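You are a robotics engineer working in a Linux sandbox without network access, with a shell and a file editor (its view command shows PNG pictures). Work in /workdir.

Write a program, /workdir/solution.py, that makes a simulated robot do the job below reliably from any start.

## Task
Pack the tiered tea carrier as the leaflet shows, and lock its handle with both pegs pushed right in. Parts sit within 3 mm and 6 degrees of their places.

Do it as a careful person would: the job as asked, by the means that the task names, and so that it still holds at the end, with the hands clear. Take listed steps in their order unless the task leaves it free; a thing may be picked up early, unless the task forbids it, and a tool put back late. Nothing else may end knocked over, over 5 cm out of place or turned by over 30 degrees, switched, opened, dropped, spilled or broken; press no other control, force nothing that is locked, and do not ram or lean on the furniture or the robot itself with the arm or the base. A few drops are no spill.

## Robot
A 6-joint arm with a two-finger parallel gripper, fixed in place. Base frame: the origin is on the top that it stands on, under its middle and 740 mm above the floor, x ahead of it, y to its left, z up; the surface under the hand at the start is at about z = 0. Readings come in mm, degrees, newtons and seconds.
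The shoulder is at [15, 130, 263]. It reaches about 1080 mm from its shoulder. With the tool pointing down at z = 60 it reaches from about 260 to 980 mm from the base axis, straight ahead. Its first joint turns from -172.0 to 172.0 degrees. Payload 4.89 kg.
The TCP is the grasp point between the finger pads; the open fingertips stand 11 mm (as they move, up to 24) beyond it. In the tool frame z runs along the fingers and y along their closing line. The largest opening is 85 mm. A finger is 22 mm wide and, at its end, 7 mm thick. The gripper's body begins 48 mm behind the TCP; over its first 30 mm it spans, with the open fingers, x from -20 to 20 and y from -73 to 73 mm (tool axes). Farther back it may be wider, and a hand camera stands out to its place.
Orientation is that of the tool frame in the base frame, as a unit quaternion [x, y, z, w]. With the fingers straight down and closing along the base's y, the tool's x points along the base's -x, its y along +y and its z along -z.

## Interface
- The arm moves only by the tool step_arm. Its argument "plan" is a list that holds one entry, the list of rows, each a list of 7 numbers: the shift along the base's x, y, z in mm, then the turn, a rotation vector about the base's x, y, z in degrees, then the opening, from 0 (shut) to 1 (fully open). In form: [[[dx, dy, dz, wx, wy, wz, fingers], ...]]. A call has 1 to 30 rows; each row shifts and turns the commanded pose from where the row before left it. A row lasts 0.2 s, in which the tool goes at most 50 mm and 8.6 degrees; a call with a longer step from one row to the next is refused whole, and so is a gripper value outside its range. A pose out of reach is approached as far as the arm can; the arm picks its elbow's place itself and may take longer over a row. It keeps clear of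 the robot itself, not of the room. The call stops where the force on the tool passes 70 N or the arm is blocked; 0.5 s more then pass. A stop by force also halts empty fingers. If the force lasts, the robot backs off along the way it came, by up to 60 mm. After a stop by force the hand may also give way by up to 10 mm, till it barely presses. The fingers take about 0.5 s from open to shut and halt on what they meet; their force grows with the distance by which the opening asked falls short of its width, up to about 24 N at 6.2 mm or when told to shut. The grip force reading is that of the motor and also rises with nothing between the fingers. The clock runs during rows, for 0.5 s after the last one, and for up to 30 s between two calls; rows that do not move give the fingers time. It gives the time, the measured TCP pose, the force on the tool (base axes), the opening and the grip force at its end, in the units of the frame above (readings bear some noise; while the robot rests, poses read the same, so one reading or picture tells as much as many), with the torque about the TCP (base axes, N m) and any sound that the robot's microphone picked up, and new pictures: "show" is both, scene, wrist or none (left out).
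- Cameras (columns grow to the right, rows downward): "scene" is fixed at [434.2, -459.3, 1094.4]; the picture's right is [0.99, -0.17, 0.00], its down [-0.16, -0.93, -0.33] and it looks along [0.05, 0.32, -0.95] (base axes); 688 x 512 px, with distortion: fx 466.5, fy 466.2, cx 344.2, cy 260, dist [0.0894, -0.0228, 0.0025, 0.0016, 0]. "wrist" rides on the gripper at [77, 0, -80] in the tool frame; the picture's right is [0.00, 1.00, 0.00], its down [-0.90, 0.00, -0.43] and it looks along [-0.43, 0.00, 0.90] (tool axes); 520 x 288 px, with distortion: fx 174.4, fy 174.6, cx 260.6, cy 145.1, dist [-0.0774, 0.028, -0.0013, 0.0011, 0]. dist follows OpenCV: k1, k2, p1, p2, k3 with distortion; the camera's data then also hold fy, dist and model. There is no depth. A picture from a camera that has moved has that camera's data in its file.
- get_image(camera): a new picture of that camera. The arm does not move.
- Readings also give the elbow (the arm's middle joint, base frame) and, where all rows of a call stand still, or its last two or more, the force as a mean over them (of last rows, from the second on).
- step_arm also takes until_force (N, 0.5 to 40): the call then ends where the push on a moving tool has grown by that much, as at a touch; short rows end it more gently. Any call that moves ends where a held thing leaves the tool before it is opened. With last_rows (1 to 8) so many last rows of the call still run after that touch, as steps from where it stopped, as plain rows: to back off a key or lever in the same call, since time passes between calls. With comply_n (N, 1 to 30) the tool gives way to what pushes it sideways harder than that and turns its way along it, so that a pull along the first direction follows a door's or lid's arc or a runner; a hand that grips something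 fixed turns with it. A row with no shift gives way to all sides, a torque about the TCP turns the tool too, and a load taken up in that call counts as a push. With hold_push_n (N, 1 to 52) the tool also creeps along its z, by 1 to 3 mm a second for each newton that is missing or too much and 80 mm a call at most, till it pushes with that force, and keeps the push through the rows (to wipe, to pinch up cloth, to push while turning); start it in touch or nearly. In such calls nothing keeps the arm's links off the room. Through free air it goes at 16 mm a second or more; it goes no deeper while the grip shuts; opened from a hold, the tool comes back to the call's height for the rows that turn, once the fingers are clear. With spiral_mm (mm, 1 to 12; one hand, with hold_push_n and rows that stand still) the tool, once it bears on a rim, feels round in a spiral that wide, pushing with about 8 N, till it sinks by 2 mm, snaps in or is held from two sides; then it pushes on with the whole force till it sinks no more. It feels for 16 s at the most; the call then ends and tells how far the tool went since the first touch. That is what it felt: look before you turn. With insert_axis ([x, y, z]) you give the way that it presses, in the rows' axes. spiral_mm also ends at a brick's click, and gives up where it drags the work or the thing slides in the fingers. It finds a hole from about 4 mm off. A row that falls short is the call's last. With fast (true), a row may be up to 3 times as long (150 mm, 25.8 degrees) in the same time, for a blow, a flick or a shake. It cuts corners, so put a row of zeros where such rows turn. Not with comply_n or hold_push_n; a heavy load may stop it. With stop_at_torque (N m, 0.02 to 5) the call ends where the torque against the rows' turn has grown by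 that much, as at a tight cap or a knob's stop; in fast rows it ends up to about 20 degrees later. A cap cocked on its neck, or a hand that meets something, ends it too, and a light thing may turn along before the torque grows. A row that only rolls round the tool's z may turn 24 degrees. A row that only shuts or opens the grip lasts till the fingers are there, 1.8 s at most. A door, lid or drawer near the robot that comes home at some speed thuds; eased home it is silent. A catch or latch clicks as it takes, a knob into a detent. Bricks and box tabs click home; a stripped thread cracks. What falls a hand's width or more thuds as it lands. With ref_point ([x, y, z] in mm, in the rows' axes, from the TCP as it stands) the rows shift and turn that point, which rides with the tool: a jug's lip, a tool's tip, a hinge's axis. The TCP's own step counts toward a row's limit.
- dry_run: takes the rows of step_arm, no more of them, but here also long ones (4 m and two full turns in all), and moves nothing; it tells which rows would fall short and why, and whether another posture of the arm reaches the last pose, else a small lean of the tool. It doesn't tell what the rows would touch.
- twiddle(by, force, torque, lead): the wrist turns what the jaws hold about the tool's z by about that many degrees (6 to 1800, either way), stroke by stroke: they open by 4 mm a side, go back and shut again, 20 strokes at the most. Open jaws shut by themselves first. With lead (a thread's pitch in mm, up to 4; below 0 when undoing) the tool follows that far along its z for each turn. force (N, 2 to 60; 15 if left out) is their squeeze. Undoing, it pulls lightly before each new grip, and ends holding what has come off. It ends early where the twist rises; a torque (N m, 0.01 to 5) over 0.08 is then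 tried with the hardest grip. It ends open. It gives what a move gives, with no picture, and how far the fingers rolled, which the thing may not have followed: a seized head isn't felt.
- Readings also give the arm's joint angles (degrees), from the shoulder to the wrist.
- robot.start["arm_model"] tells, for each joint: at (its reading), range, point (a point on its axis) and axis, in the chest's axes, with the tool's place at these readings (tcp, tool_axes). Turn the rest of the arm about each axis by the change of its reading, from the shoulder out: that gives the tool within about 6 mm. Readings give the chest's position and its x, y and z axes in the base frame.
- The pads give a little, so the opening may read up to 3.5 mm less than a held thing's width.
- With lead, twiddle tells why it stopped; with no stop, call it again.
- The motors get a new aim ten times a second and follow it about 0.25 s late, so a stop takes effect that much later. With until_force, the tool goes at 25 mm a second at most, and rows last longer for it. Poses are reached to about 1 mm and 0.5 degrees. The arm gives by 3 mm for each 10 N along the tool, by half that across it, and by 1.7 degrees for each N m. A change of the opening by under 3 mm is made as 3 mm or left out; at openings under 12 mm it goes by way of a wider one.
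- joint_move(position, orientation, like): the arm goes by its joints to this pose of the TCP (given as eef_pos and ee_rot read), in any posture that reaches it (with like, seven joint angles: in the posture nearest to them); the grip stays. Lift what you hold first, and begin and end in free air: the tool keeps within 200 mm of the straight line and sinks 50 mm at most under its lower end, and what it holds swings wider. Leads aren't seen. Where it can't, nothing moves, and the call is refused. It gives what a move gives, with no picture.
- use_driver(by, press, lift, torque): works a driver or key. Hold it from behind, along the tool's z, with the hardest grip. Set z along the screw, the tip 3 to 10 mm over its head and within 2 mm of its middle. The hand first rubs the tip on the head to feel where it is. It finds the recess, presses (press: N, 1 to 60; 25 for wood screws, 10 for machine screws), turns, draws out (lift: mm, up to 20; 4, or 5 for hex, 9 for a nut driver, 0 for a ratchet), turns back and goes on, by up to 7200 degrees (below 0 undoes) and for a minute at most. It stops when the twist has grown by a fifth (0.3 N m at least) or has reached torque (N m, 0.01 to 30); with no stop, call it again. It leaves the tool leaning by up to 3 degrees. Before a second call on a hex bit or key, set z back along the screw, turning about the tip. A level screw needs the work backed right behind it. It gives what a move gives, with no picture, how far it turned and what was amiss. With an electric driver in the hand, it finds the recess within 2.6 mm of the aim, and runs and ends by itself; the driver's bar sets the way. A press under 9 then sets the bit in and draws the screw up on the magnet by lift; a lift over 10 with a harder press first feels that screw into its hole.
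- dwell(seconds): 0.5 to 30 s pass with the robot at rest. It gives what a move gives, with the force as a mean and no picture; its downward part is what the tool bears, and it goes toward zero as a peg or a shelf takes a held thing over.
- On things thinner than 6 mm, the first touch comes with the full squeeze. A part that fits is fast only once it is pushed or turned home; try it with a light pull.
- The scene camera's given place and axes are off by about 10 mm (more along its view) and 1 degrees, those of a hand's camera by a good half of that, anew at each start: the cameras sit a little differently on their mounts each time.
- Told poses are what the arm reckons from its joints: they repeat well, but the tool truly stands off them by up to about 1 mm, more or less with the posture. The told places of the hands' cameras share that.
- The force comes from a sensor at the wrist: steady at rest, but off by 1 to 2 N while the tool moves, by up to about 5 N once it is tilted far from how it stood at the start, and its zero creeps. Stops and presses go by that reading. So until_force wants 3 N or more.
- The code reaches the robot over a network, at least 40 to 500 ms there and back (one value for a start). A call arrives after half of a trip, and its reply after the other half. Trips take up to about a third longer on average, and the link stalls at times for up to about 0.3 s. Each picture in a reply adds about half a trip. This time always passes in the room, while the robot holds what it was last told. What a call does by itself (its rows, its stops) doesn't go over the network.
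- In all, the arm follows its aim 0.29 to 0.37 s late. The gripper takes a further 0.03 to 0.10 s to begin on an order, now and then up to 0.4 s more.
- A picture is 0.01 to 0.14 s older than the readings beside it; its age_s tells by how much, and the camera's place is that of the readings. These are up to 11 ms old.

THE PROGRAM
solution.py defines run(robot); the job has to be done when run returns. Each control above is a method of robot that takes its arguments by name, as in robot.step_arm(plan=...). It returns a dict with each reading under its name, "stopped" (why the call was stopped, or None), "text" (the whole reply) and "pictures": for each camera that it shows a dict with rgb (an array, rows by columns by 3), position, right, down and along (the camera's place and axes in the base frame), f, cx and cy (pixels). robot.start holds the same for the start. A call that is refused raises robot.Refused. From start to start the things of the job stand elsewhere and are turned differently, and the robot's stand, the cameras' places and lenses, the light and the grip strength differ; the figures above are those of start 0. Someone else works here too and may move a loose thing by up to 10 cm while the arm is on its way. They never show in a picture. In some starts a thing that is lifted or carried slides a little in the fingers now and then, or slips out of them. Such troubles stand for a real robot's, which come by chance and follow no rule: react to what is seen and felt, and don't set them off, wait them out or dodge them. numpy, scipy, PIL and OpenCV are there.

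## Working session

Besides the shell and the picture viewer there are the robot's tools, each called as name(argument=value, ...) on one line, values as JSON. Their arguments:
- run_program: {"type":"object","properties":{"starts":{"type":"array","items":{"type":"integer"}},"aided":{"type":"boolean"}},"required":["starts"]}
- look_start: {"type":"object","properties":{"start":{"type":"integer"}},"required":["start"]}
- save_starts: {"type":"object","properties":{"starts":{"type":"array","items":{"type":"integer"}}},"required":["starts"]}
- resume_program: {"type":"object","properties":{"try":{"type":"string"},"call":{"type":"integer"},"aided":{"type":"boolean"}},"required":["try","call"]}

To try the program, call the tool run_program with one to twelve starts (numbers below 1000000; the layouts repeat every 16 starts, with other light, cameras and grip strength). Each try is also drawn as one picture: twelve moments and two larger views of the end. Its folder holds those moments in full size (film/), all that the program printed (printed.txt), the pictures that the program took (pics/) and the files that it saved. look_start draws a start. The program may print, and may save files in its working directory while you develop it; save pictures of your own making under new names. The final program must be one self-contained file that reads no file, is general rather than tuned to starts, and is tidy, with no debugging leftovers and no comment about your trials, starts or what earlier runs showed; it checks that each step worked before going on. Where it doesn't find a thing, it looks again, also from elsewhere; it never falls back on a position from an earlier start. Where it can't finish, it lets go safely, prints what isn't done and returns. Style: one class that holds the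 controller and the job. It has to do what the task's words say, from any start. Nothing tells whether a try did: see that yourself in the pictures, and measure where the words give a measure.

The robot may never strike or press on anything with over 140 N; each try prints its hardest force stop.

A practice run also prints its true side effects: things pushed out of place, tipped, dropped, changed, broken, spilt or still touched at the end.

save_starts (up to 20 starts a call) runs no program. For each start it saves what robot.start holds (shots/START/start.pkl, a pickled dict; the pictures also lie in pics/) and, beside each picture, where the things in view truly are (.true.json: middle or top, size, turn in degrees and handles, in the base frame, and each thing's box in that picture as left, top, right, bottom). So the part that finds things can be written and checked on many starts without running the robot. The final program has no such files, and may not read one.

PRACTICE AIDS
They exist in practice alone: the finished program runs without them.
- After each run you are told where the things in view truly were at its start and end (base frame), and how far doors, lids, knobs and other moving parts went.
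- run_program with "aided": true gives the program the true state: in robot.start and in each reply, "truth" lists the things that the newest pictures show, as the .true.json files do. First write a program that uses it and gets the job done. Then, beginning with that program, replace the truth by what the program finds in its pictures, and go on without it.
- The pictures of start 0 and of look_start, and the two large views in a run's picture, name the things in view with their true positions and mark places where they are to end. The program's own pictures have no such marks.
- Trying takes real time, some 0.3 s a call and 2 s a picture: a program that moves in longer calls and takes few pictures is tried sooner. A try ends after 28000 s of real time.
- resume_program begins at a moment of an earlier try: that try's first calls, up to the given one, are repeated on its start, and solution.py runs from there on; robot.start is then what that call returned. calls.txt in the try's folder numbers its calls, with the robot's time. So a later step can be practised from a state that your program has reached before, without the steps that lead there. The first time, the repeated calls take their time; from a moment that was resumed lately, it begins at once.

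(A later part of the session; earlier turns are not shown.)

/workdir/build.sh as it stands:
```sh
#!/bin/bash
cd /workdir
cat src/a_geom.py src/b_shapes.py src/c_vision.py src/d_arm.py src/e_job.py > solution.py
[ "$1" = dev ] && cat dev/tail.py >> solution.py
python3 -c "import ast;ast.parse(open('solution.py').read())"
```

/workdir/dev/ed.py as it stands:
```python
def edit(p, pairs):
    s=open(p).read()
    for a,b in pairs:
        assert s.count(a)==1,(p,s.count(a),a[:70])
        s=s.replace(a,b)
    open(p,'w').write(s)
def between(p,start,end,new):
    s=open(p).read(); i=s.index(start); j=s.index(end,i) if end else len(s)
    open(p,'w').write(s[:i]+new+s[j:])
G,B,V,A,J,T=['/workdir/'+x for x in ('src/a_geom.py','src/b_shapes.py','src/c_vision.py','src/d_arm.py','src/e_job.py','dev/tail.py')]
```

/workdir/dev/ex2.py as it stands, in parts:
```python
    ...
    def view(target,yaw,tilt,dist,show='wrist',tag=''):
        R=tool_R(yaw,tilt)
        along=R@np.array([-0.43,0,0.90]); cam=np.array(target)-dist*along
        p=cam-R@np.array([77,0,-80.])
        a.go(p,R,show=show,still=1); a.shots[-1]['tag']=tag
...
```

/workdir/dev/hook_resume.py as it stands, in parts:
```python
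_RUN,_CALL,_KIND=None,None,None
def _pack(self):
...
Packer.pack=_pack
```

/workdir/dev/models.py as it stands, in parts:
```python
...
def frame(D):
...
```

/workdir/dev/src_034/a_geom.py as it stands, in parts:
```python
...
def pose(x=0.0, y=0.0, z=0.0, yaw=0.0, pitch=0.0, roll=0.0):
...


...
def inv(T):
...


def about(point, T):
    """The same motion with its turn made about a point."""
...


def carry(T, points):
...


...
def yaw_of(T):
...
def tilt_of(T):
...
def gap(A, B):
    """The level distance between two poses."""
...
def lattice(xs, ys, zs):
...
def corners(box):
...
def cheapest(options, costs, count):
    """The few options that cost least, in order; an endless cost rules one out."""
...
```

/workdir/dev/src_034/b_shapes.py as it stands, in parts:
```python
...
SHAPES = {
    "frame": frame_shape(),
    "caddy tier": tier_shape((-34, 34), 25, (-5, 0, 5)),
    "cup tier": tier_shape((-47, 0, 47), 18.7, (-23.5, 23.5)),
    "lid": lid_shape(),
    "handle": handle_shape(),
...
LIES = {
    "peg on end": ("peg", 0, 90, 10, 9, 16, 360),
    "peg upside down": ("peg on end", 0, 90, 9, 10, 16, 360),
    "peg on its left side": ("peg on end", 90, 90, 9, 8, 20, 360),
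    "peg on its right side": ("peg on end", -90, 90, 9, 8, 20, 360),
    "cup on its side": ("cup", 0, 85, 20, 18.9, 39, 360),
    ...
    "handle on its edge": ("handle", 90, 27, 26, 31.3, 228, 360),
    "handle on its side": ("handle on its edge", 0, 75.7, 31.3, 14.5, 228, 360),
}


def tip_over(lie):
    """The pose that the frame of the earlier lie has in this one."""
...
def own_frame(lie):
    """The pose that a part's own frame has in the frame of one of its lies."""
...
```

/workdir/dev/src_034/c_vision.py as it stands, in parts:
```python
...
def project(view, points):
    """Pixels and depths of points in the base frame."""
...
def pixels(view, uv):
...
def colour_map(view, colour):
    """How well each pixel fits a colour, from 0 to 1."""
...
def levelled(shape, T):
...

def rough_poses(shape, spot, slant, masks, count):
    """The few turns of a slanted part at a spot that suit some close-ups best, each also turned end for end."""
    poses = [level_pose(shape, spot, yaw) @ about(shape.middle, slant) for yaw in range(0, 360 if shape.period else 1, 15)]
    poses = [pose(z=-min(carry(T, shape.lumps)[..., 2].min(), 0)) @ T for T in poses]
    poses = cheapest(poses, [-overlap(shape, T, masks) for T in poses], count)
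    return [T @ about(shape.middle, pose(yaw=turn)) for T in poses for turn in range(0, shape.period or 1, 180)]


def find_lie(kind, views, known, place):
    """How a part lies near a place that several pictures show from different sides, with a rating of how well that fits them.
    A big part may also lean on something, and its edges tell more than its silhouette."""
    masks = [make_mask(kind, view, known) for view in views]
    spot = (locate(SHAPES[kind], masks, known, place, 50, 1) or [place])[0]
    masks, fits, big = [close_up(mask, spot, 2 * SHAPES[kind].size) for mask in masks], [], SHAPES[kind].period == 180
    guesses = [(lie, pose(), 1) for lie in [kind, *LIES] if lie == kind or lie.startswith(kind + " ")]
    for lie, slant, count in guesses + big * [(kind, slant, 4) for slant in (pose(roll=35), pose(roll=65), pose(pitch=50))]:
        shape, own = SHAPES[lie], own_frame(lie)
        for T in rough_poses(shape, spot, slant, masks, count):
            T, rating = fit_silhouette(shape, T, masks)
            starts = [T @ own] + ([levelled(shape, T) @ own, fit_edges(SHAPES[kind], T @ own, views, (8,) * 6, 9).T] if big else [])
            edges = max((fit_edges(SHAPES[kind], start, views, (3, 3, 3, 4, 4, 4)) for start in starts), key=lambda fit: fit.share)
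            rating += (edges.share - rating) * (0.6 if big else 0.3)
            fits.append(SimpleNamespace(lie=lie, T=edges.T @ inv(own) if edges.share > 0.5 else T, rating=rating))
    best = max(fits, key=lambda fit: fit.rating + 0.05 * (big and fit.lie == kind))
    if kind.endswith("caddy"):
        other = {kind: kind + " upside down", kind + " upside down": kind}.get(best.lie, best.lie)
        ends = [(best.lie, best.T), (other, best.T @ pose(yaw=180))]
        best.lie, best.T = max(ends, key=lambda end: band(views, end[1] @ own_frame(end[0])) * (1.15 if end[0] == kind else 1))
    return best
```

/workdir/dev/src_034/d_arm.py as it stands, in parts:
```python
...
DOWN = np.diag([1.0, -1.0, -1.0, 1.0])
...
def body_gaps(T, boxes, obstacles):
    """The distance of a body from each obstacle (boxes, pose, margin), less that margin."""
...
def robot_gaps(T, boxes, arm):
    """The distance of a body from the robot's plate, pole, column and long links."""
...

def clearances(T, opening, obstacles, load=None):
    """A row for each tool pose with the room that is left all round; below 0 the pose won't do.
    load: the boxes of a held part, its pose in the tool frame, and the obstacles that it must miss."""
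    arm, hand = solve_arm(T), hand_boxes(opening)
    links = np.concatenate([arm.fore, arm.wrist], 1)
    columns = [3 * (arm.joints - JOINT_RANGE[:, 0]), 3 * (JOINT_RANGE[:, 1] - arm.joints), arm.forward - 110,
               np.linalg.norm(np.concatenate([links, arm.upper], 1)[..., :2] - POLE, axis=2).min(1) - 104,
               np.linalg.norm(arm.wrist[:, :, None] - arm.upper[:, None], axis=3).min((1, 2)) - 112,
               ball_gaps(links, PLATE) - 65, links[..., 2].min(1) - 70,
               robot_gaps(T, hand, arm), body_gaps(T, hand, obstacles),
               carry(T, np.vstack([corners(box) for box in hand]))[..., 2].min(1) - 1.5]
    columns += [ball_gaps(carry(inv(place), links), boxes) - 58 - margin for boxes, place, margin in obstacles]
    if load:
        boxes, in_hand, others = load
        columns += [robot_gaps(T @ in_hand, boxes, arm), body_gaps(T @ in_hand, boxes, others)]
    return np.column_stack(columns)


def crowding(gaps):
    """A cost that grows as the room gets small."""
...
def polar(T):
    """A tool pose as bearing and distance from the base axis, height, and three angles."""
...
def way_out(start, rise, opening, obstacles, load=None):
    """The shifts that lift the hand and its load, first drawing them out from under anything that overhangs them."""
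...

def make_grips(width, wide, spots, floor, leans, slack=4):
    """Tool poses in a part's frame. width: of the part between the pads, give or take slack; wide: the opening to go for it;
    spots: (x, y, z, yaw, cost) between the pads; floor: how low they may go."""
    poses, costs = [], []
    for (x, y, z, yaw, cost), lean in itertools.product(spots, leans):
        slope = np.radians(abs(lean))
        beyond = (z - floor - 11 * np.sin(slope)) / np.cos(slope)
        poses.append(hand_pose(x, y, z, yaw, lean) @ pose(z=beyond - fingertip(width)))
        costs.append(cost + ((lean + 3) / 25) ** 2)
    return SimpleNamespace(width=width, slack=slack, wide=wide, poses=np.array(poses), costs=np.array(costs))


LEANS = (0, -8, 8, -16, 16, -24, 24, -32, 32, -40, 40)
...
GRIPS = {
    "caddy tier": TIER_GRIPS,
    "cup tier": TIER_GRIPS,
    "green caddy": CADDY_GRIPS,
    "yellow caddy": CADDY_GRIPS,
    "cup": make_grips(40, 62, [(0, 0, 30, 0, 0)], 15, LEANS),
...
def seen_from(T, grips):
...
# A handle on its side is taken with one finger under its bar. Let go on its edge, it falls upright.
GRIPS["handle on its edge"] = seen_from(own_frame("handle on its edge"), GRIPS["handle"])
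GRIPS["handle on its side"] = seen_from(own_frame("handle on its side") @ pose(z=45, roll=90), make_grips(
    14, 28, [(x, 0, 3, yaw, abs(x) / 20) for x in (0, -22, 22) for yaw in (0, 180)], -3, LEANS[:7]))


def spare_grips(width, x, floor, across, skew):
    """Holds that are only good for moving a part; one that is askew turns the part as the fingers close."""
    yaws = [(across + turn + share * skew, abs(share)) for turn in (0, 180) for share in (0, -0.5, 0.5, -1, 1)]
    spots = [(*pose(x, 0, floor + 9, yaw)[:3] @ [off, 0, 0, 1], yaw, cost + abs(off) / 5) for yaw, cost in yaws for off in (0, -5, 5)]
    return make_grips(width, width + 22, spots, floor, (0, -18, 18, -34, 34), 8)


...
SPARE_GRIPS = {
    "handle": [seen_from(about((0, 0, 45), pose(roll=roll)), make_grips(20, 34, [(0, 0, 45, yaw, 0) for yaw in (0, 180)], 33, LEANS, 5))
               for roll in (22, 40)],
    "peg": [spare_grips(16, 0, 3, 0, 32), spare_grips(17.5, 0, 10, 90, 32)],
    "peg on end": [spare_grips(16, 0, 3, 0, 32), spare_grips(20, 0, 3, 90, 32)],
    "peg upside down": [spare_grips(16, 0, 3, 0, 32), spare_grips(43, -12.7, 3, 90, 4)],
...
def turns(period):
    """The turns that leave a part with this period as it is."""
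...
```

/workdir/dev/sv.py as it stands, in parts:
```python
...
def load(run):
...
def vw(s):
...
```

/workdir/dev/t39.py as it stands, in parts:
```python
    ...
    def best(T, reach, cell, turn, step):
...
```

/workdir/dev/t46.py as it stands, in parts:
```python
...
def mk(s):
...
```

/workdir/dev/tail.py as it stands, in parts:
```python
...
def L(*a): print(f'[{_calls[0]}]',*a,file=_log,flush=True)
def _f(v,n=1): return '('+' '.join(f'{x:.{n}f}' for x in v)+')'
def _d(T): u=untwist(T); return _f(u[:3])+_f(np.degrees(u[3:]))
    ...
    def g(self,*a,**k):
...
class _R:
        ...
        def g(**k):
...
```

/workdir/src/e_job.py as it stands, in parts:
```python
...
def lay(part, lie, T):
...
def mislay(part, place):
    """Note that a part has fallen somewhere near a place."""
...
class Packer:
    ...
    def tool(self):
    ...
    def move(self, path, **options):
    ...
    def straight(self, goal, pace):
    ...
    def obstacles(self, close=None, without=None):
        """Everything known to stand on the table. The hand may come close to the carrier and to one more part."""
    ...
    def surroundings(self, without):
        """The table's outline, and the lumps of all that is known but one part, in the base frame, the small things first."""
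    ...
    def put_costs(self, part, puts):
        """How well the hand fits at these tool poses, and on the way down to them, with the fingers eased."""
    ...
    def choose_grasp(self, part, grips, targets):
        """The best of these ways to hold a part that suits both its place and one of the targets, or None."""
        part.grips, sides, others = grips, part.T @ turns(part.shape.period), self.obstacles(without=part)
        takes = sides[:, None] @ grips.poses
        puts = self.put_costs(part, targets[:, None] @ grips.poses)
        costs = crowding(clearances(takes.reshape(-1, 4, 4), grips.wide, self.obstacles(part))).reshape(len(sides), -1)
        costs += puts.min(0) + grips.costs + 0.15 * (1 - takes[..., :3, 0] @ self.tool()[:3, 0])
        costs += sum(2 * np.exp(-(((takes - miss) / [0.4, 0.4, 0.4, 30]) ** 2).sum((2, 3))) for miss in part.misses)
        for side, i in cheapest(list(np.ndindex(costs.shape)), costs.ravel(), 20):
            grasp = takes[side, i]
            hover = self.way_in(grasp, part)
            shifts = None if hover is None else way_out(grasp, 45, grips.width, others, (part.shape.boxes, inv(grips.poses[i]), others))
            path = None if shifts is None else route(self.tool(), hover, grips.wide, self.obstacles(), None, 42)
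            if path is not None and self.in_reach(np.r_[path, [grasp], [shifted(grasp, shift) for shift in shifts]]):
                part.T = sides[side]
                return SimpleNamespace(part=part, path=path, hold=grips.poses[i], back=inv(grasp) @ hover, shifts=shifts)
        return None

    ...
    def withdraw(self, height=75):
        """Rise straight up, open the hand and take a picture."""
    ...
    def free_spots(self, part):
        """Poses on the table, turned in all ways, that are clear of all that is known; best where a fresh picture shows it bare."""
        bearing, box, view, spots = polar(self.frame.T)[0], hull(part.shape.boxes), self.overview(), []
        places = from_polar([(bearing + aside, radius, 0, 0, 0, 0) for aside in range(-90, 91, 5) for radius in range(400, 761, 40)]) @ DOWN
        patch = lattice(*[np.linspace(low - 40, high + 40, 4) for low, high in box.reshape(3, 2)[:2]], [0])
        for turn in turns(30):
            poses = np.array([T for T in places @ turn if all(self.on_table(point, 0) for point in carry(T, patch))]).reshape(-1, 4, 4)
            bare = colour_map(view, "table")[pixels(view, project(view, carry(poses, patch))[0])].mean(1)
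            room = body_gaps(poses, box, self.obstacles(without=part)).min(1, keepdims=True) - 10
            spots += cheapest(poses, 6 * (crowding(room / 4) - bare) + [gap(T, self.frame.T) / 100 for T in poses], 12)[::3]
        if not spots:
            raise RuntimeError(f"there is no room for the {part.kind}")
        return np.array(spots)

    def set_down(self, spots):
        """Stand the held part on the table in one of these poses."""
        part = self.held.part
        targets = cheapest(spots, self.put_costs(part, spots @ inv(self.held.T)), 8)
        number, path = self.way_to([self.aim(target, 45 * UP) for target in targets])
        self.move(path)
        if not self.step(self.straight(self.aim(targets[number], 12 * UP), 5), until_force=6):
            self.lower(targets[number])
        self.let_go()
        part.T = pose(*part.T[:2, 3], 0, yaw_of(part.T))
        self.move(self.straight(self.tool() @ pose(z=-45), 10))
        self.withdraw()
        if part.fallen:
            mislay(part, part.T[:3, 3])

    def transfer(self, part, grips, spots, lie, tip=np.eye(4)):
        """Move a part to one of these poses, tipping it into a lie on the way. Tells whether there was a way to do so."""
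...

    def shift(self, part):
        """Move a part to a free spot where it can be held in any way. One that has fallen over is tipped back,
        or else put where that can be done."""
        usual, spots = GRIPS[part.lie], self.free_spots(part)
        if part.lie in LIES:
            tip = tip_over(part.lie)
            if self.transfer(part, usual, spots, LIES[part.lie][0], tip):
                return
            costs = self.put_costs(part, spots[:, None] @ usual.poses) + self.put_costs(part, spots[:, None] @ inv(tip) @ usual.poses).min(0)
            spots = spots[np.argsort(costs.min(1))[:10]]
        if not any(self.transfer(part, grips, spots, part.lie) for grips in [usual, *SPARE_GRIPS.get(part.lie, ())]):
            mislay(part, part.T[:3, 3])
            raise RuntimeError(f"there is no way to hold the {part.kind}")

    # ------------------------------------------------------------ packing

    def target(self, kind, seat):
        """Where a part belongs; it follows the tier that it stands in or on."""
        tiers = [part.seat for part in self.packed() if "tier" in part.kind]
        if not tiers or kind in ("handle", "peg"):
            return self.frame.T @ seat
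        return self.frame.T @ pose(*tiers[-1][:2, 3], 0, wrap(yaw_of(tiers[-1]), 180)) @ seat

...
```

```bash
cd /workdir; cat > /tmp/e2.py <<'E'
exec(open('/workdir/dev/ed.py').read())
edit(B,[('''    "handle on its side": ("handle on its edge", 0, 75.7, 31.3, 14.5, 228, 360),
''','''    "handle on its side": ("handle on its edge", 0, 75.7, 31.3, 14.5, 228, 360),
    "lid on its edge": ("lid", 90, 32, 9, 33.1, 160, 360),
    "lid upside down": ("lid on its edge", 0, 148, 33.1, 22, 160, 180),
''')])
edit(V,[('''def rough_poses(shape''','''def redness(views, T):
    """Above 0 if the pictures agree that a lid's top is red and its underside is not."""
    face = carry(T, lattice((-55, -35, 35, 55), (-28, 0, 28), [9]))
    at = [(view, pixels(view, project(view, face)[0])) for view in views]
    return sum(np.sign((inv(T) @ view.camera)[2, 3]) * (colour_map(view, "red")[p] - 0.4 * view.valid[p]).sum() for view, p in at)


def rough_poses(shape'''),
('''    guesses = [(lie, pose(), 1) for lie in [kind, *LIES] if lie == kind or lie.startswith(kind + " ")]
    for lie, slant, count in guesses + big * [(kind, slant, 4) for slant in (pose(roll=35), pose(roll=65), pose(pitch=50))]:
''','''    lies, slants = [kind] + [lie for lie in LIES if lie.startswith(kind + " ")], big * [pose(roll=35), pose(roll=65), pose(pitch=50)]
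    for lie, slant, count in [(lie, pose(), 1) for lie in lies] + [(kind, slant, 4) for slant in slants]:
'''),
('''    best = max(fits, key=lambda fit: fit.rating + 0.05 * (big and fit.lie == kind))
''','''    best = max(fits, key=lambda fit: fit.rating + 0.05 * (big and tilt_of(fit.T @ own_frame(fit.lie)) < 70))
    if big:
        T = best.T @ own_frame(best.lie)
        if kind == "lid" and redness(views, T) < 0:
            T = T @ about((0, 0, 9), pose(roll=180))
        options = [(lie, T @ pose(yaw=turn) @ inv(own_frame(lie))) for lie in lies if not lie.endswith("edge") for turn in (0, 180)]
        best.lie, best.T = min(options, key=lambda option: tilt_of(option[1]) - 45 * (option[0] == kind))
''')])
edit(A,[('''GRIPS["handle on its edge"] = seen_from(own_frame("handle on its edge"), GRIPS["handle"])
''',''),
('''for x in (0, -22, 22) for yaw in (0, 180)], -3, LEANS[:7]))
''','''for x in (0, -22, 22) for yaw in (0, 180)], -3, LEANS[:7]))

# A lid that stands on its knob is pinched at a slant by a long edge, and swings in line with the fingers.
LID_PINCH = pose(-47.2, 0, 31.4, pitch=30)
GRIPS["lid upside down"] = seen_from(LID_PINCH @ pose(pitch=-90) @ pose(yaw=90), make_grips(
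    13, 34, [(x, 0, 0, yaw, abs(x) / 20) for x in (0, -20, 20, -40, 40) for yaw in (0, 180)], -15.5, LEANS[:5], 9))
SWINGS = {"lid upside down": LID_PINCH @ pose(55, 0, -24.5)}
''')])
edit(J,[('''            tip = tip_over(part.lie)
''','''            tip = SWINGS.get(part.lie, np.eye(4)) @ tip_over(part.lie)
'''),
('''        part.T = pose(*part.T[:2, 3], 0, yaw_of(part.T))
        self.move(self.straight(self.tool() @ pose(z=-45), 10))
        self.withdraw()
        if part.fallen:
            mislay(part, part.T[:3, 3])
''','''        part.T = pose(*part.T[:2, 3], 0, yaw_of(part.T))
        if part.fallen:
            mislay(part, part.T[:3, 3])
        self.move(self.straight(self.tool() @ pose(z=-45), 10))
        self.withdraw()
''')])
E
python3 /tmp/e2.py; cat dev/sv.py | head -40; cat > dev/t53.py <<'E'
from t46 import *
import sys,glob,time
for run in sys.argv[1:]:
    S=load(run); last=None; n0=0
    for i,s in enumerate(S):
        if 'examine' not in s: continue
        kind,n,place,t=s['examine']
        if kind not in('lid','handle') or t is None or np.linalg.norm(t['centre']-place)>60: continue
        key=tuple(np.round(t['centre'])); n0=n0+1 if key==last else 0; last=key
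        if n0>1: continue
        p=mk(s); part=[q for q in p.parts if q.kind==kind][0]
        views=[vw(x) for x in S[i-2:i+1]]; t0=time.time()
        f=find_lie(kind,views,p.surroundings(part),place); O=f.T@own_frame(f.lie)
        print(run,s['call'],f.lie,f'r{f.rating:.2f} tilt {tilt_of(O):.0f} true',t['tilt'],'err',np.round(carry(O,SHAPES[kind].middle[None])[0]-t['centre']),'red',kind=='lid' and round(redness(views,O),1),round(time.time()-t0),flush=True)
        if kind=='lid' and t['tilt']>170 and f.lie!='lid':
            lay(part,f.lie,f.T if tilt_of(f.T)>2 else levelled(SHAPES[f.lie],f.T)); g=GRIPS[f.lie]
            c=clearances(((part.T@turns(180))[:,None]@g.poses).reshape(-1,4,4),g.wide,p.obstacles(part)); print('   feasible',(c.min(1)>0).reshape(2,-1).sum(1),'worst cols',np.bincount(c.argmin(1)).nonzero()[0],np.round(c.min(1).max(),1))
    del S
E
cd dev; export OMP_NUM_THREADS=1 OPENBLAS_NUM_THREADS=1; (timeout 550 python3 t53.py 035_start22 035_start24 035_start16 035_start17 035_start19 > /tmp/a.txt 2>&1 &) ; timeout 550 python3 t53.py 035_start28 035_start30 035_start31 035_start20 028_start23 028_start26 > /tmp/b.txt 2>&1; sleep 20; cat /tmp/a.txt /tmp/b.txt
```

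```text
from vt import *
import glob
def load(run):
    return pickle.load(open(glob.glob(f'/workdir/runs/{run}*/snaps.pkl')[0],'rb'))
def vw(s):
    v=wrist(s['reply'],inv(CAMERA_MOUNT)@s['mount'],4); v.table=s['table']; return v
def items(s,v):
    out=[(k,T) for k,T,seat in s['parts'] if T is not None and not (s['held'] and seat is None and k==s['held'][0])]
    return out+([(s['held'][0],v.tool@s['held'][1])] if s['held'] else [])
def sheet(ims,cols,out='/workdir/v/a.png'):
    while len(ims)%cols: ims.append(np.zeros_like(ims[0]))
    cv2.imwrite(out,np.vstack([np.hstack(ims[i:i+cols]) for i in range(0,len(ims),cols)]))
if __name__=='__main__':
    S=load(sys.argv[1]); mode=sys.argv[2]; ims=[]
    for c in map(int,sys.argv[3:]):
        s=min(S,key=lambda s:abs(s['call']-c)); v=vw(s)
        if 'z' in mode: im=draw(v,items(s,v) if 'o' in mode else [],4)[70*4:220*4,185*4:335*4]; im=cv2.resize(im,(440,440),interpolation=cv2.INTER_AREA)
        else: im=draw(v,items(s,v) if 'o' in mode else [],1.3)
        cv2.putText(im,str(s['call']),(4,16),0,0.55,(0,255,255),1); ims.append(im)
    sheet(ims,4 if 'z' in mode else 2)
035_start22 282 lid r0.81 tilt 91 true 90 err [-1. -0. -0.] red 10.8 9
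035_start22 325 lid upside down r0.84 tilt 180 true 180 err [-0. -0. -1.] red 14.4 9
   feasible [0 0] worst cols [ 2 39 40 43 45 46] -52.3
035_start22 337 lid upside down r0.79 tilt 180 true 180 err [ 0. -0. -1.] red 14.4 8
   feasible [0 0] worst cols [ 2 39 40 43 45 46] -52.5
035_start24 304 lid upside down r0.82 tilt 179 true 180 err [-1. -1. -2.] red 14.4 8
   feasible [0 0] worst cols [ 2 28 43 48] -24.9
035_start24 335 lid upside down r0.85 tilt 180 true 180 err [ 0. -0. -2.] red 14.4 8
   feasible [0 0] worst cols [ 2 28 43 48] -25.8
035_start16 312 handle on its side r0.76 tilt 103 true 103 err [-1.  0. -1.] red False 47
035_start16 334 handle on its side r0.79 tilt 102 true 103 err [-1.  0. -0.] red False 46
035_start17 311 handle on its side r0.73 tilt 102 true 103 err [ 1.  0. -1.] red False 43
035_start17 326 handle on its side r0.74 tilt 107 true 103 err [ 0. -1. -1.] red False 41
035_start17 356 handle r0.82 tilt 2 true 0 err [-0.  1.  1.] red False 39
035_start19 380 lid r0.80 tilt 8 true 8 err [ 0.  0. -1.] red 17.5 8
035_start28 319 lid upside down r0.82 tilt 177 true 177 err [ 1.  1. -1.] red 14.4 8
   feasible [0 0] worst cols [ 2 36 37 48] -1.7
035_start28 333 lid upside down r0.85 tilt 176 true 177 err [ 1.  1. -2.] red 14.4 9
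   feasible [0 0] worst cols [ 2 36 37 48] -3.5
035_start30 322 handle on its side r0.74 tilt 103 true 103 err [1. 0. 0.] red False 41
035_start30 344 handle on its side r0.73 tilt 102 true 103 err [ 1.  1. -0.] red False 47
035_start31 288 lid r0.92 tilt 0 true 0 err [ 1.  0. -2.] red 19.6 9
035_start31 333 handle on its side r0.76 tilt 100 true 103 err [ 1.  0. -0.] red False 42
035_start31 350 handle on its side r0.76 tilt 101 true 103 err [ 1.  0. -1.] red False 48
035_start20 284 handle r0.82 tilt 0 true 0 err [0. 1. 0.] red False 41
035_start20 314 handle r0.82 tilt 2 true 0 err [-1.  1.  0.] red False 37
028_start26 396 lid r0.73 tilt 66 true 66 err [ 0.  0. -2.] red 13.6 7
028_start26 515 lid r0.76 tilt 66 true 66 err [ 0. -0. -1.] red 12.1 7
```

```bash
cd /workdir/dev; cat > t54.py <<'E'
from t46 import *
import pickle,os
cases=[]
if not os.path.exists('/tmp/lidcases.pkl'):
  for run,call in (('035_start22',325),('035_start24',304),('035_start28',319)):
    S=load(run); i=[i for i,s in enumerate(S) if 'examine' in s and s['call']==call][0]; s=S[i]
    p=mk(s); part=[q for q in p.parts if q.kind=='lid'][0]
    f=find_lie('lid',[vw(x) for x in S[i-2:i+1]],p.surroundings(part),s['examine'][2]); cases.append((s,levelled(SHAPES[f.lie],f.T))); del S
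  pickle.dump(cases,open('/tmp/lidcases.pkl','wb'))
for s,T in pickle.load(open('/tmp/lidcases.pkl','rb')):
    p=mk(s); part=[q for q in p.parts if q.kind=='lid'][0]; lay(part,'lid upside down',T)
    print('lid',polar(T@DOWN).round(0)[:4],'frame',polar(p.frame.T@DOWN).round(0)[:4],'gap',round(gap(T,p.frame.T)))
    for side,half,other in ((0,55,80),(180,55,80),(90,80,55),(270,80,55)):
        out=[]
        for pitch,deep in ((30,15.5),(38,12.5)):
            F=pose(yaw=side)@pose(-half,0,18,pitch=pitch)@pose(z=15.5)
            g=seen_from(F@pose(pitch=-90)@pose(yaw=90),make_grips(13,34,[(x,0,0,yaw,0) for x in np.array([0,-.35,.35,-.7,.7])*other for yaw in (0,180)],-1,[0]))
            poses=np.array([P@pose(pitch=l)@pose(z=deep-1-0*abs(l)) for P in g.poses for l in (0,-12,12,-24,24)])
            c=clearances(T@poses,34,p.obstacles(part)); b=c.min(1).argmax()
            out.append(((c.min(1)>0).sum(),round(c[b].min(),1),c[b].argmin()))
        print('  ',side,out)
E
export OMP_NUM_THREADS=1 OPENBLAS_NUM_THREADS=1; python3 t54.py
```

```text
lid [ 32. 796.   0.   1.] frame [ 42. 554.  -1.  83.] gap 268
   0 [(np.int64(0), np.float64(-42.4), np.int64(39)), (np.int64(0), np.float64(-31.1), np.int64(39))]
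   180 [(np.int64(0), np.float64(-274.9), np.int64(2)), (np.int64(0), np.float64(-192.8), np.int64(2))]
   90 [(np.int64(3), np.float64(0.2), np.int64(36)), (np.int64(35), np.float64(1.2), np.int64(32))]
   270 [(np.int64(0), np.float64(-72.0), np.int64(38)), (np.int64(0), np.float64(-66.1), np.int64(37))]
lid [ 29. 668.   0.  34.] frame [ 46. 558.  -1.  39.] gap 216
   0 [(np.int64(0), np.float64(-22.3), np.int64(43)), (np.int64(16), np.float64(1.2), np.int64(32))]
   180 [(np.int64(0), np.float64(-121.8), np.int64(2)), (np.int64(0), np.float64(-43.6), np.int64(2))]
   90 [(np.int64(10), np.float64(0.2), np.int64(36)), (np.int64(50), np.float64(1.2), np.int64(32))]
   270 [(np.int64(0), np.float64(-31.7), np.int64(24)), (np.int64(0), np.float64(-16.0), np.int64(37))]
lid [ -21.  684.    0. -171.] frame [ -6. 371.  -0. 154.] gap 337
   0 [(np.int64(0), np.float64(-59.4), np.int64(37)), (np.int64(0), np.float64(-28.8), np.int64(37))]
   180 [(np.int64(2), np.float64(0.2), np.int64(36)), (np.int64(33), np.float64(1.2), np.int64(32))]
   90 [(np.int64(0), np.float64(-17.3), np.int64(22)), (np.int64(0), np.float64(-1.7), np.int64(37))]
   270 [(np.int64(8), np.float64(0.2), np.int64(36)), (np.int64(36), np.float64(1.2), np.int64(32))]
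```

```bash
cd /workdir; cat > /tmp/e3.py <<'E'
exec(open('/workdir/dev/ed.py').read())
edit(B,[('''    "lid on its edge": ("lid", 90, 32, 9, 33.1, 160, 360),
    "lid upside down": ("lid on its edge", 0, 148, 33.1, 22, 160, 180),
''','''    "lid upside down": ("lid", 0, 180, 15.5, 15.5, 110, 180),
''')])
between(A,'# A lid that stands on its knob is pinched','def spare_grips(','''
def lid_flip(turn, half):
    """A lid that stands on its knob is pinched at a slant by an edge, half its size from its middle, and swings in line with
    the fingers. Gives the holds, the lid's pose when it is let go with its far edge on the table, and its pose after the swing."""
    pinch = pose(yaw=turn) @ pose(-half, 0, 18, pitch=42) @ pose(z=18.5)
    in_pinch = pose(half, 0, -24.5, -turn) @ own_frame("lid upside down")
    grips = make_grips(13, 40, [(x, 0, 0, yaw, abs(x) / 20) for x in (0, -20, 20, -40, 40) for yaw in (0, 180)], -16.3, LEANS[:7], 12.5, 130)
    down = pose(half, 0, 0, pitch=32) @ pose(-2 * half, 0, 1.5, roll=180) @ in_pinch
    return seen_from(pinch @ pose(pitch=-90) @ pose(yaw=90), grips), down, pinch @ in_pinch


LID_FLIPS = [lid_flip(90, 55), lid_flip(0, 80)]


''')
edit(A,[('''def make_grips(width, wide, spots, floor, leans, slack=4):''','''def make_grips(width, wide, spots, floor, leans, slack=4, rise=45):'''),
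('''    spots: (x, y, z, yaw, cost) between the pads; floor: how low they may go."""''','''    spots: (x, y, z, yaw, cost) between the pads; floor: how low they may go; rise: how far to lift it."""'''),
('''slack=slack, wide=wide, poses''','''slack=slack, wide=wide, rise=rise, poses'''),
('''        columns += [robot_gaps(T @ in_hand, boxes, arm), body_gaps(T @ in_hand, boxes, others)]
''','''        columns += [robot_gaps(T @ in_hand, boxes, arm), body_gaps(T @ in_hand, boxes, others), headroom(T @ in_hand, boxes)]
'''),
('''               robot_gaps(T, hand, arm), body_gaps(T, hand, obstacles),
               carry(T, np.vstack([corners(box) for box in hand]))[..., 2].min(1) - 1.5]
''','''               robot_gaps(T, hand, arm), body_gaps(T, hand, obstacles), headroom(T, hand) - 1.5]
'''),
('''def clearances(T, opening''','''def headroom(T, boxes):
    """The height of a body's lowest corner above the table."""
    return carry(T, np.vstack([corners(box) for box in boxes]))[..., 2].min(1)


def clearances(T, opening''')])
s=open(A).read().replace('headroom','table_gaps'); open(A,'w').write(s)
edit(J,[('way_out(grasp, 45, grips.width','way_out(grasp, grips.rise, grips.width')])
between(J,'    def shift(self, part):','    # ------------------------------------------------------------ packing','''    def shift(self, part):
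        """Move a part to a free spot where it can be held in any way. One that has fallen over is tipped back,
        or else put where that can be done."""
        usual, spots, ways = GRIPS[part.lie], self.free_spots(part), []
        if part.lie in LIES:
            tip = tip_over(part.lie)
            ways.append((usual, spots, LIES[part.lie][0], tip))
            costs = self.put_costs(part, spots[:, None] @ usual.poses) + self.put_costs(part, spots[:, None] @ inv(tip) @ usual.poses).min(0)
            roomy = spots[np.argsort(costs.min(1))[:10]]
        ways += [(grips, roomy if ways else spots, part.lie) for grips in [usual, *SPARE_GRIPS.get(part.lie, ())]]
        if part.lie == "lid upside down":
            ways = [(grips, spots @ down, "lid", swung) for grips, down, swung in LID_FLIPS]
        if not any(self.transfer(part, *way) for way in ways):
            mislay(part, part.T[:3, 3])
            raise RuntimeError(f"there is no way to hold the {part.kind}")

''')
between(J,'        usual, spots, ways = GRIPS','        if not any(self.transfer(part, *way)','''        usual, spots, ways = GRIPS[part.lie], self.free_spots(part), []
        if part.lie == "lid upside down":
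            ways = [(grips, spots @ down, "lid", swung) for grips, down, swung in LID_FLIPS]
        else:
            if part.lie in LIES:
                tip = tip_over(part.lie)
                ways = [(usual, spots, LIES[part.lie][0], tip)]
                costs = self.put_costs(part, spots[:, None] @ usual.poses) + self.put_costs(part, spots[:, None] @ inv(tip) @ usual.poses).min(0)
                spots = spots[np.argsort(costs.min(1))[:10]]
            ways += [(grips, spots, part.lie) for grips in [usual, *SPARE_GRIPS.get(part.lie, ())]]
''')
E
python3 /tmp/e3.py; grep -n "^def seen_from" -B4 -A26 src/d_arm.py; cd dev; cat > t55.py <<'E'
from t46 import *
import pickle,time
np.set_printoptions(precision=1,suppress=True)
for g,down,sw in LID_FLIPS: print(table_gaps(down[None],SHAPES['lid'].boxes),tilt_of(down),down[:3,3],tilt_of(sw),sw[:3,3],(inv(sw)@g.poses[0])[:3].round(2).tolist())
for s,T in pickle.load(open('/tmp/lidcases.pkl','rb')):
    p=mk(s); part=[q for q in p.parts if q.kind=='lid'][0]; lay(part,'lid upside down',T@pose(yaw=90))
    p.in_reach=lambda path:True
    class V: pass
    p.overview=lambda: vw(s)
    t=time.time(); spots=p.free_spots(part); print(len(spots),round(time.time()-t,1),[polar(T@DOWN)[:2].round() for T in spots[::12]])
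    for g,down,sw in LID_FLIPS:
        plan=p.choose_grasp(part,g,spots@down@inv(sw)); print('  ',plan and (polar(part.T@plan.hold),plan.shifts),round(time.time()-t,1))
E
export OMP_NUM_THREADS=1 OPENBLAS_NUM_THREADS=1; python3 t55.py
```

```text
244-GRIPS.update({lie: make_grips(width, width + 24, [(0, 0, height, 0, 0), (0, 0, height, 180, 2)], max(3, height - 12), LEANS + (-48, 48, -56))
245-              for lie, (*_, height, width, _) in LIES.items()})
246-
247-
248:def seen_from(T, grips):
249-    return SimpleNamespace(**{**vars(grips), "poses": T @ grips.poses})
250-
251-
252-# A handle on its side is taken with one finger under its bar. Let go on its edge, it falls upright.
253-GRIPS["handle on its side"] = seen_from(own_frame("handle on its side") @ pose(z=45, roll=90), make_grips(
254-    14, 28, [(x, 0, 3, yaw, abs(x) / 20) for x in (0, -22, 22) for yaw in (0, 180)], -3, LEANS[:7]))
255-
256-
257-def lid_flip(turn, half):
258-    """A lid that stands on its knob is pinched at a slant by an edge, half its size from its middle, and swings in line with
259-    the fingers. Gives the holds, the lid's pose when it is let go with its far edge on the table, and its pose after the swing."""
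260-    pinch = pose(yaw=turn) @ pose(-half, 0, 18, pitch=42) @ pose(z=18.5)
261-    in_pinch = pose(half, 0, -24.5, -turn) @ own_frame("lid upside down")
262-    grips = make_grips(13, 40, [(x, 0, 0, yaw, abs(x) / 20) for x in (0, -20, 20, -40, 40) for yaw in (0, 180)], -16.3, LEANS[:7], 12.5, 130)
263-    down = pose(half, 0, 0, pitch=32) @ pose(-2 * half, 0, 1.5, roll=180) @ in_pinch
264-    return seen_from(pinch @ pose(pitch=-90) @ pose(yaw=90), grips), down, pinch @ in_pinch
265-
266-
267-LID_FLIPS = [lid_flip(90, 55), lid_flip(0, 80)]
268-
269-
270-def spare_grips(width, x, floor, across, skew):
271-    """Holds that are only good for moving a part; one that is askew turns the part as the fingers close."""
272-    yaws = [(across + turn + share * skew, abs(share)) for turn in (0, 180) for share in (0, -0.5, 0.5, -1, 1)]
273-    spots = [(*pose(x, 0, floor + 9, yaw)[:3] @ [off, 0, 0, 1], yaw, cost + abs(off) / 5) for yaw, cost in yaws for off in (0, -5, 5)]
274-    return make_grips(width, width + 22, spots, floor, (0, -18, 18, -34, 34), 8)
[-0.5] 31.99999999999999 [ 5.7  0.  24.9] 138.00000000000003 [ 0.   2.6 -0.2] [[1.0, -0.0, -0.0, 0.0], [0.0, 0.0, 1.0, -62.4], [-0.0, -1.0, 0.0, 6.5]]
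[-0.5] 31.999999999999975 [ 9.5 -0.  38.2] 138.0 [ -3.8   0.  -17. ] [[-0.0, -0.0, -1.0, 87.4], [1.0, -0.0, 0.0, 0.0], [-0.0, -1.0, -0.0, 6.5]]
48 0.1 [array([ 62., 680.]), array([ 32., 760.]), array([ 62., 680.]), array([ 32., 760.])]
   None 1.4
   (array([  27. ,  761.2,   36.7, -179. ,    0. ,  -48. ]), [array([  0.,   0., 130.])]) 2.6
48 0.1 [array([ 31., 760.]), array([ 31., 720.]), array([ 31., 760.]), array([ 31., 720.])]
   (array([ 28.3, 619.7,  36.7, -55.5,   0. ,  48. ]), [array([  0.,   0., 130.])]) 1.3
   (array([ 22.6, 678.8,  36.7,  34.5,   0. ,  48. ]), [array([  0.,   0., 130.])]) 2.8
48 0.1 [array([-36., 760.]), array([-36., 760.]), array([-36., 760.]), array([-36., 760.])]
   (array([-22.9, 642.6,  37.6, 104.8,  -5.3, -48.3]), [array([  0.,   0., 130.])]) 1.2
   (array([ -25.7,  723. ,   36.7, -171.1,    0. ,  -48. ]), [array([  0.,   0., 130.])]) 2.3
```

```bash
cd /workdir; cat > /tmp/e4.py <<'E'
exec(open('/workdir/dev/ed.py').read())
edit(J,[('''            spots += cheapest(poses, 6 * (crowding(room / 4) - bare) + [gap(T, self.frame.T) / 100 for T in poses], 12)[::3]
''','''            detour = [gap(T, self.frame.T) / 150 + ((polar(T)[1] - 560) / 170) ** 2 for T in poses]
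            spots += cheapest(poses, 6 * (crowding(room / 4) - bare) + detour, 12)[::3]
''')])
E
python3 /tmp/e4.py; cat > dev/resume.txt <<'E'
035_start22,291,lid
035_start24,282,lid
035_start28,279,lid
035_start25,33,caddy tier
035_start16,296,handle
035_start31,317,handle
035_start30,307,handle
E
while IFS=, read r c k; do awk -v c=$c '$1==c' runs/$r/calls.txt | cut -c1-100; done < dev/resume.txt; cp dev/hook_resume.py dev/hook.py; ./build.sh dev
```

```text
291 820.3 s step_arm
282 808.4 s step_arm
279 731.5 s step_arm
33 157.4 s step_arm
296 749.0 s step_arm
317 932.9 s step_arm
307 791.2 s step_arm
```

resume_program(try="035_start24", call=282, aided=true)

```text
start 24: the program ran to its end; ended at 1100 s after 97 calls; force stops 0; side effects: tc lid was dropped, not set down; tc low was dropped, not set down; tc high was dropped, not set down; picture: runs/036_start24/film.png
truly, at the start (base frame, mm): carrier frame middle [497.0, 329.0, 84.0], turned -140.0 degrees; caddy tier middle [210.0, 520.0, 26.0], turned -119.0 degrees; green tea caddy middle [60.0, 343.0, 17.0], turned -7.0 degrees; yellow tea caddy middle [61.0, 465.0, 17.0], turned -73.0 degrees; cup tier middle [229.0, 228.0, 26.0], turned -23.0 degrees; tasting cup middle [812.0, 147.0, 17.0], turned -125.0 degrees; tasting cup middle [880.0, 295.0, 17.0], turned 162.0 degrees; tasting cup middle [563.0, 69.0, 17.0], turned -153.0 degrees; carrier lid middle [718.0, 331.0, 16.0], turned -93.0 degrees; carrier handle middle [391.0, 74.0, 26.0], turned 12.0 degrees; locking peg middle [624.0, 192.0, 10.0], turned -174.0 degrees; locking peg middle [736.0, 133.0, 10.0], turned -61.0 degrees; tea carrier leaflet middle [629.0, 627.0, 133.0], turned -3.0 degrees
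truly, at the end (base frame, mm): carrier frame middle [446.0, 402.0, 84.0], turned -140.0 degrees; caddy tier middle [447.0, 402.0, 39.0], turned -140.0 degrees; cup tier middle [446.0, 403.0, 85.0], turned 40.0 degrees; carrier lid middle [446.0, 403.0, 121.0], turned 40.0 degrees; carrier handle middle [391.0, 74.0, 26.0], turned 12.0 degrees; locking peg middle [624.0, 192.0, 10.0], turned -174.0 degrees; locking peg middle [736.0, 133.0, 10.0], turned -61.0 degrees; tea carrier leaflet middle [629.0, 627.0, 133.0], turned -3.0 degrees
result None
```

```bash
cd /workdir; cat runs/036_start24/log.txt | cut -c1-170
```

```text
[0] resume (np.float64(0.0), '035_start24', 282, 'lid')
[14]  EXAM lid upside down 4 r0.32 tilt 117 z 114 | true tilt 180 z 16 err (-163 63 105)
[21]  EXAM lid upside down 4 r0.30 tilt 142 z 46 | true tilt 180 z 16 err (91 281 43)
[27]  EXAM lid upside down 4 r0.86 tilt 180 z -1 | true tilt 180 z 16 err (1 -1 -2)
[27] hunted lid upside down (647 321 -0 124 0)
[29] GRASP lid upside down 13 ('(28 620 38 130 -5 -48)', 1) cpu 2.1 t 899.0
[30]  track lid upside down True (0.0 0.0 0.0) False
[31]  track lid upside down True (0.0 0.0 0.0) False
[33]  closed 23.6
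[34] TROUBLE the arm fell short
[45]  SET DOWN
[57]  EXAM lid upside down 4 r0.85 tilt 179 z -1 | true tilt 180 z 16 err (1 1 -2)
[57] hunted lid upside down (117 504 -0 -76 0)
[59] GRASP lid upside down 13 ('(89 491 38 110 -5 -48)', 1) cpu 1.7 t 979.1
[60]  track lid upside down True (0.0 0.0 0.0) False
[61]  track lid upside down True (0.0 0.0 0.0) False
[63]  closed 24.0
[69]  at (-0.4 -0.7 -5.5) F (-1.1 3.5 -1.2) stop
[73]  SET DOWN
[76] hunted lid (678 370 -0 60 0)
[77] GRASP lid 20 ('(31 719 40 60 -8 0)', 1) cpu 0.1 t 1045.9
[78]  track lid True (0.9 -0.2 0.7) 0.55
[79]  track lid True (-0.1 -0.0 -0.1) 0.67
[81]  closed 20.0 (-0.3 -0.4 -0.3) 0.87/58
[85]  carrier (0.3 0.5 -0.0)(-0.0 0.0 -0.2) False 0.58/7
[87]  carrier (-0.9 -1.0 -0.3)(0.0 -0.0 0.7) True 0.72/210
[90]  carrier (0.8 0.1 -0.0)(-0.0 0.0 -0.1) False 0.65/10
[92]  at (-0.2 0.2 0.6) F (-1.2 -0.4 1.1) stop
[95]  carrier (-0.1 -0.5 0.2)(0.0 -0.0 -0.1) True 0.85/45
[95]  SEAT lid (-0.2 -0.3 -0.2)(-0.1 -0.3 0.2) 0.92
[97] real 296 cpu 50
```

View /workdir/runs/036_start24/film.png

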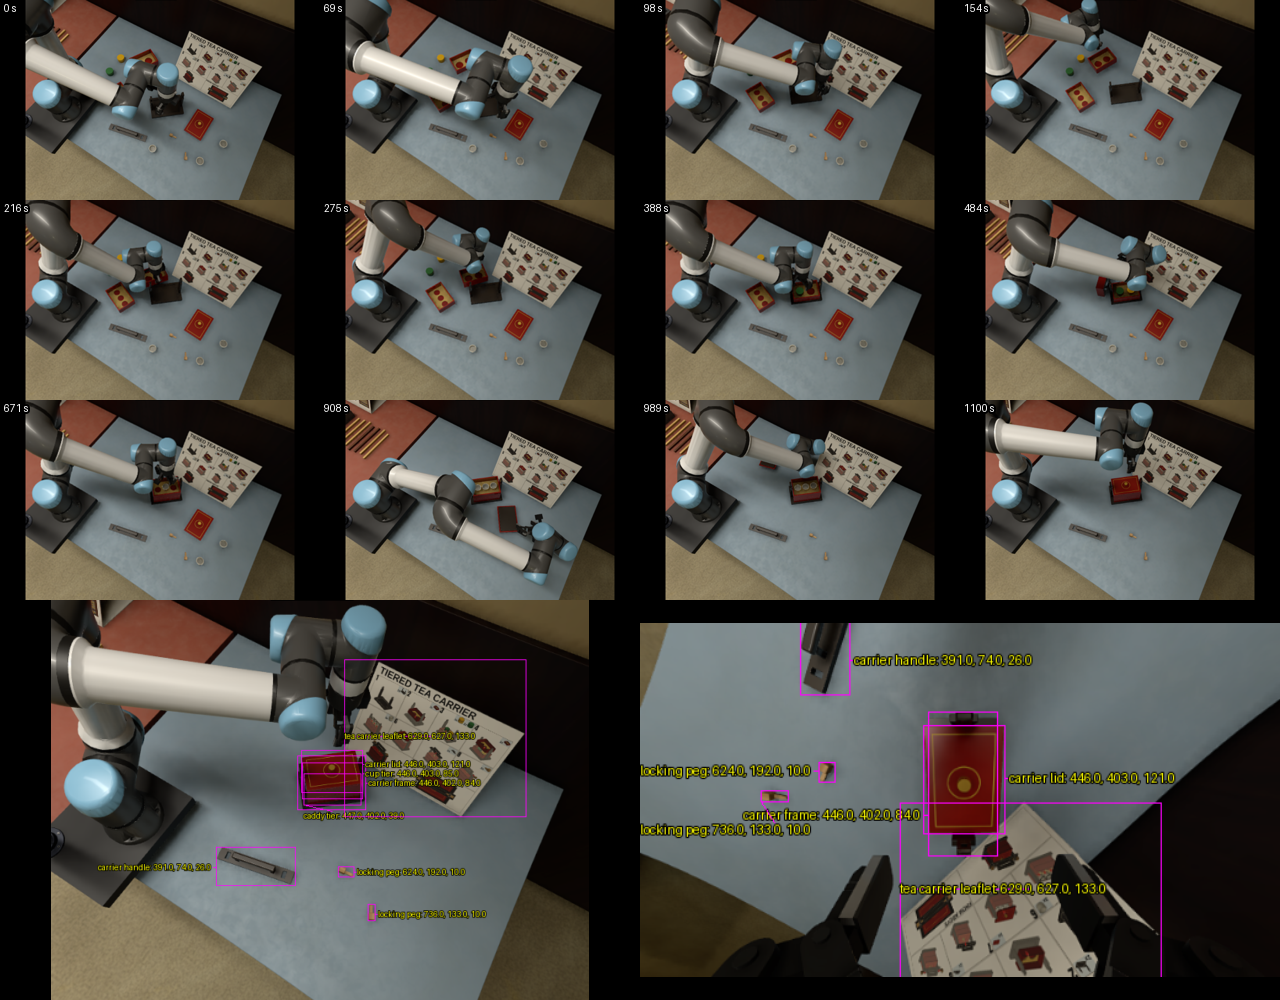

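```bash
cd /workdir; sed -n 1,5p runs/036_start24/calls.txt; awk '$1>=310 && $1<=330' runs/036_start24/calls.txt; ls runs/036_start24/pics | tail -50 | grep png | tr '\n' ' '
```

```text
1 0.2 s dry_run
2 4.1 s step_arm
3 4.7 s dry_run
4 8.6 s step_arm
5 9.1 s dry_run
310 908.4 s get_image
311 911.7 s dry_run
312 916.8 s step_arm
313 919.2 s step_arm
314 922.6 s step_arm
315 923.9 s step_arm
316 927.5 s step_arm
317 927.8 s dry_run
318 930.8 s step_arm
319 931.1 s get_image
320 932.3 s dry_run
321 939.2 s step_arm
322 941.0 s step_arm
323 942.5 s step_arm
324 943.8 s step_arm
325 946.2 s step_arm
326 948.3 s step_arm
327 950.2 s step_arm
328 950.9 s dry_run
329 954.8 s step_arm
330 955.7 s dry_run
355_wrist.png 357_wrist.png 358_scene.png 360_wrist.png 361_wrist.png 367_scene.png 375_wrist.png 377_wrist.png 379_wrist.png 381_wrist.png 383_wrist.png 385_wrist.png 387_wrist.png 388_scene.png 390_wrist.png 391_wrist.png 403_wrist.png 407_wrist.png 409_wrist.png 410_wrist.png 412_wrist.png 416_wrist.png 418_wrist.png 421_wrist.png 426_wrist.png # notes (dev only)
```

```bash
cd /workdir; cat >> dev/hook_resume.py <<'E'
_mv=Packer.move
def _move(self,path,**k):
    f0=self.reply['wrist_force']; p0=self.tool()
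    try: _mv(self,path,**k)
    finally:
        e=inv(path[-1])@self.tool()
        if np.linalg.norm(e[:3,3])>2.5 or np.linalg.norm(f0)>8: L('  move off',_d(e),'F0',_f(f0),'F',_f(self.reply['wrist_force']),self.reply['opening'])
Packer.move=_move
E
cp dev/hook_resume.py dev/hook.py; ./build.sh dev
```

```text
(no output)
```

resume_program(try="035_start22", call=291, aided=true)

```text
start 22: the program ran to its end; ended at 996 s after 59 calls; force stops 0; side effects: tc high was dropped, not set down; tc low was dropped, not set down; tc lid was dropped, not set down; picture: runs/037_start22/film.png
truly, at the start (base frame, mm): carrier frame middle [473.0, 367.0, 84.0], turned 83.0 degrees; caddy tier middle [244.0, 446.0, 26.0], turned -174.0 degrees; green tea caddy middle [124.0, 200.0, 17.0], turned 142.0 degrees; yellow tea caddy middle [67.0, 375.0, 17.0], turned -99.0 degrees; cup tier middle [279.0, 215.0, 26.0], turned -14.0 degrees; tasting cup middle [894.0, 280.0, 17.0], turned 61.0 degrees; tasting cup middle [949.0, 419.0, 17.0], turned 121.0 degrees; tasting cup middle [704.0, 191.0, 17.0], turned -18.0 degrees; carrier lid middle [736.0, 363.0, 16.0], turned -156.0 degrees; carrier handle middle [568.0, 154.0, 26.0], turned 137.0 degrees; locking peg middle [596.0, 396.0, 10.0], turned -76.0 degrees; locking peg middle [786.0, 241.0, 10.0], turned -86.0 degrees
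truly, at the end (base frame, mm): carrier frame middle [474.0, 367.0, 84.0], turned 83.0 degrees; caddy tier middle [474.0, 368.0, 39.0], turned 83.0 degrees; cup tier middle [473.0, 368.0, 85.0], turned 83.0 degrees; carrier lid middle [474.0, 368.0, 121.0], turned 83.0 degrees; carrier handle middle [568.0, 154.0, 26.0], turned 137.0 degrees; locking peg middle [596.0, 396.0, 10.0], turned -76.0 degrees; locking peg middle [786.0, 241.0, 10.0], turned -86.0 degrees
result None
```

resume_program(try="035_start25", call=33, aided=true)

```text
start 25: the program ran to its end; ended at 809 s after 139 calls; force stops 0; side effects: none; picture: runs/038_start25/film.png
truly, at the start (base frame, mm): carrier frame middle [701.0, -173.0, 84.0], turned -54.0 degrees; caddy tier middle [566.0, 44.0, 26.0], turned -12.0 degrees; yellow tea caddy middle [422.0, 186.0, 17.0], turned 63.0 degrees; cup tier middle [249.0, -52.0, 26.0], turned -27.0 degrees; tasting cup middle [500.0, -305.0, 17.0], turned 56.0 degrees; tasting cup middle [913.0, -482.0, 17.0], turned 102.0 degrees; tasting cup middle [548.0, -468.0, 17.0], turned 17.0 degrees; carrier lid middle [828.0, -355.0, 16.0], turned -124.0 degrees; carrier handle middle [376.0, -377.0, 26.0], turned 151.0 degrees; locking peg middle [550.0, -189.0, 10.0], turned -132.0 degrees; locking peg middle [653.0, -470.0, 10.0], turned 22.0 degrees; tea carrier leaflet middle [950.0, -112.0, 133.0], turned -43.0 degrees
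truly, at the end (base frame, mm): carrier frame middle [724.0, -265.0, 84.0], turned -57.0 degrees; caddy tier middle [663.0, -77.0, 32.0], turned -25.0 degrees; green tea caddy middle [289.0, 133.0, 17.0], turned -165.0 degrees; yellow tea caddy middle [422.0, 186.0, 17.0], turned 63.0 degrees; cup tier middle [249.0, -52.0, 26.0], turned -27.0 degrees; tasting cup middle [500.0, -305.0, 17.0], turned 56.0 degrees; tasting cup middle [913.0, -482.0, 17.0], turned 102.0 degrees; tasting cup middle [548.0, -468.0, 17.0], turned 17.0 degrees; carrier lid middle [845.0, -376.0, 16.0], turned -134.0 degrees; carrier handle middle [376.0, -377.0, 26.0], turned 151.0 degrees; locking peg middle [550.0, -189.0, 10.0], turned -132.0 degrees; locking peg middle [653.0, -470.0, 10.0], turned 22.0 degrees; tea carrier leaflet middle [950.0, -112.0, 133.0], turned -43.0 degrees
result there is no way to hold the caddy tier
```

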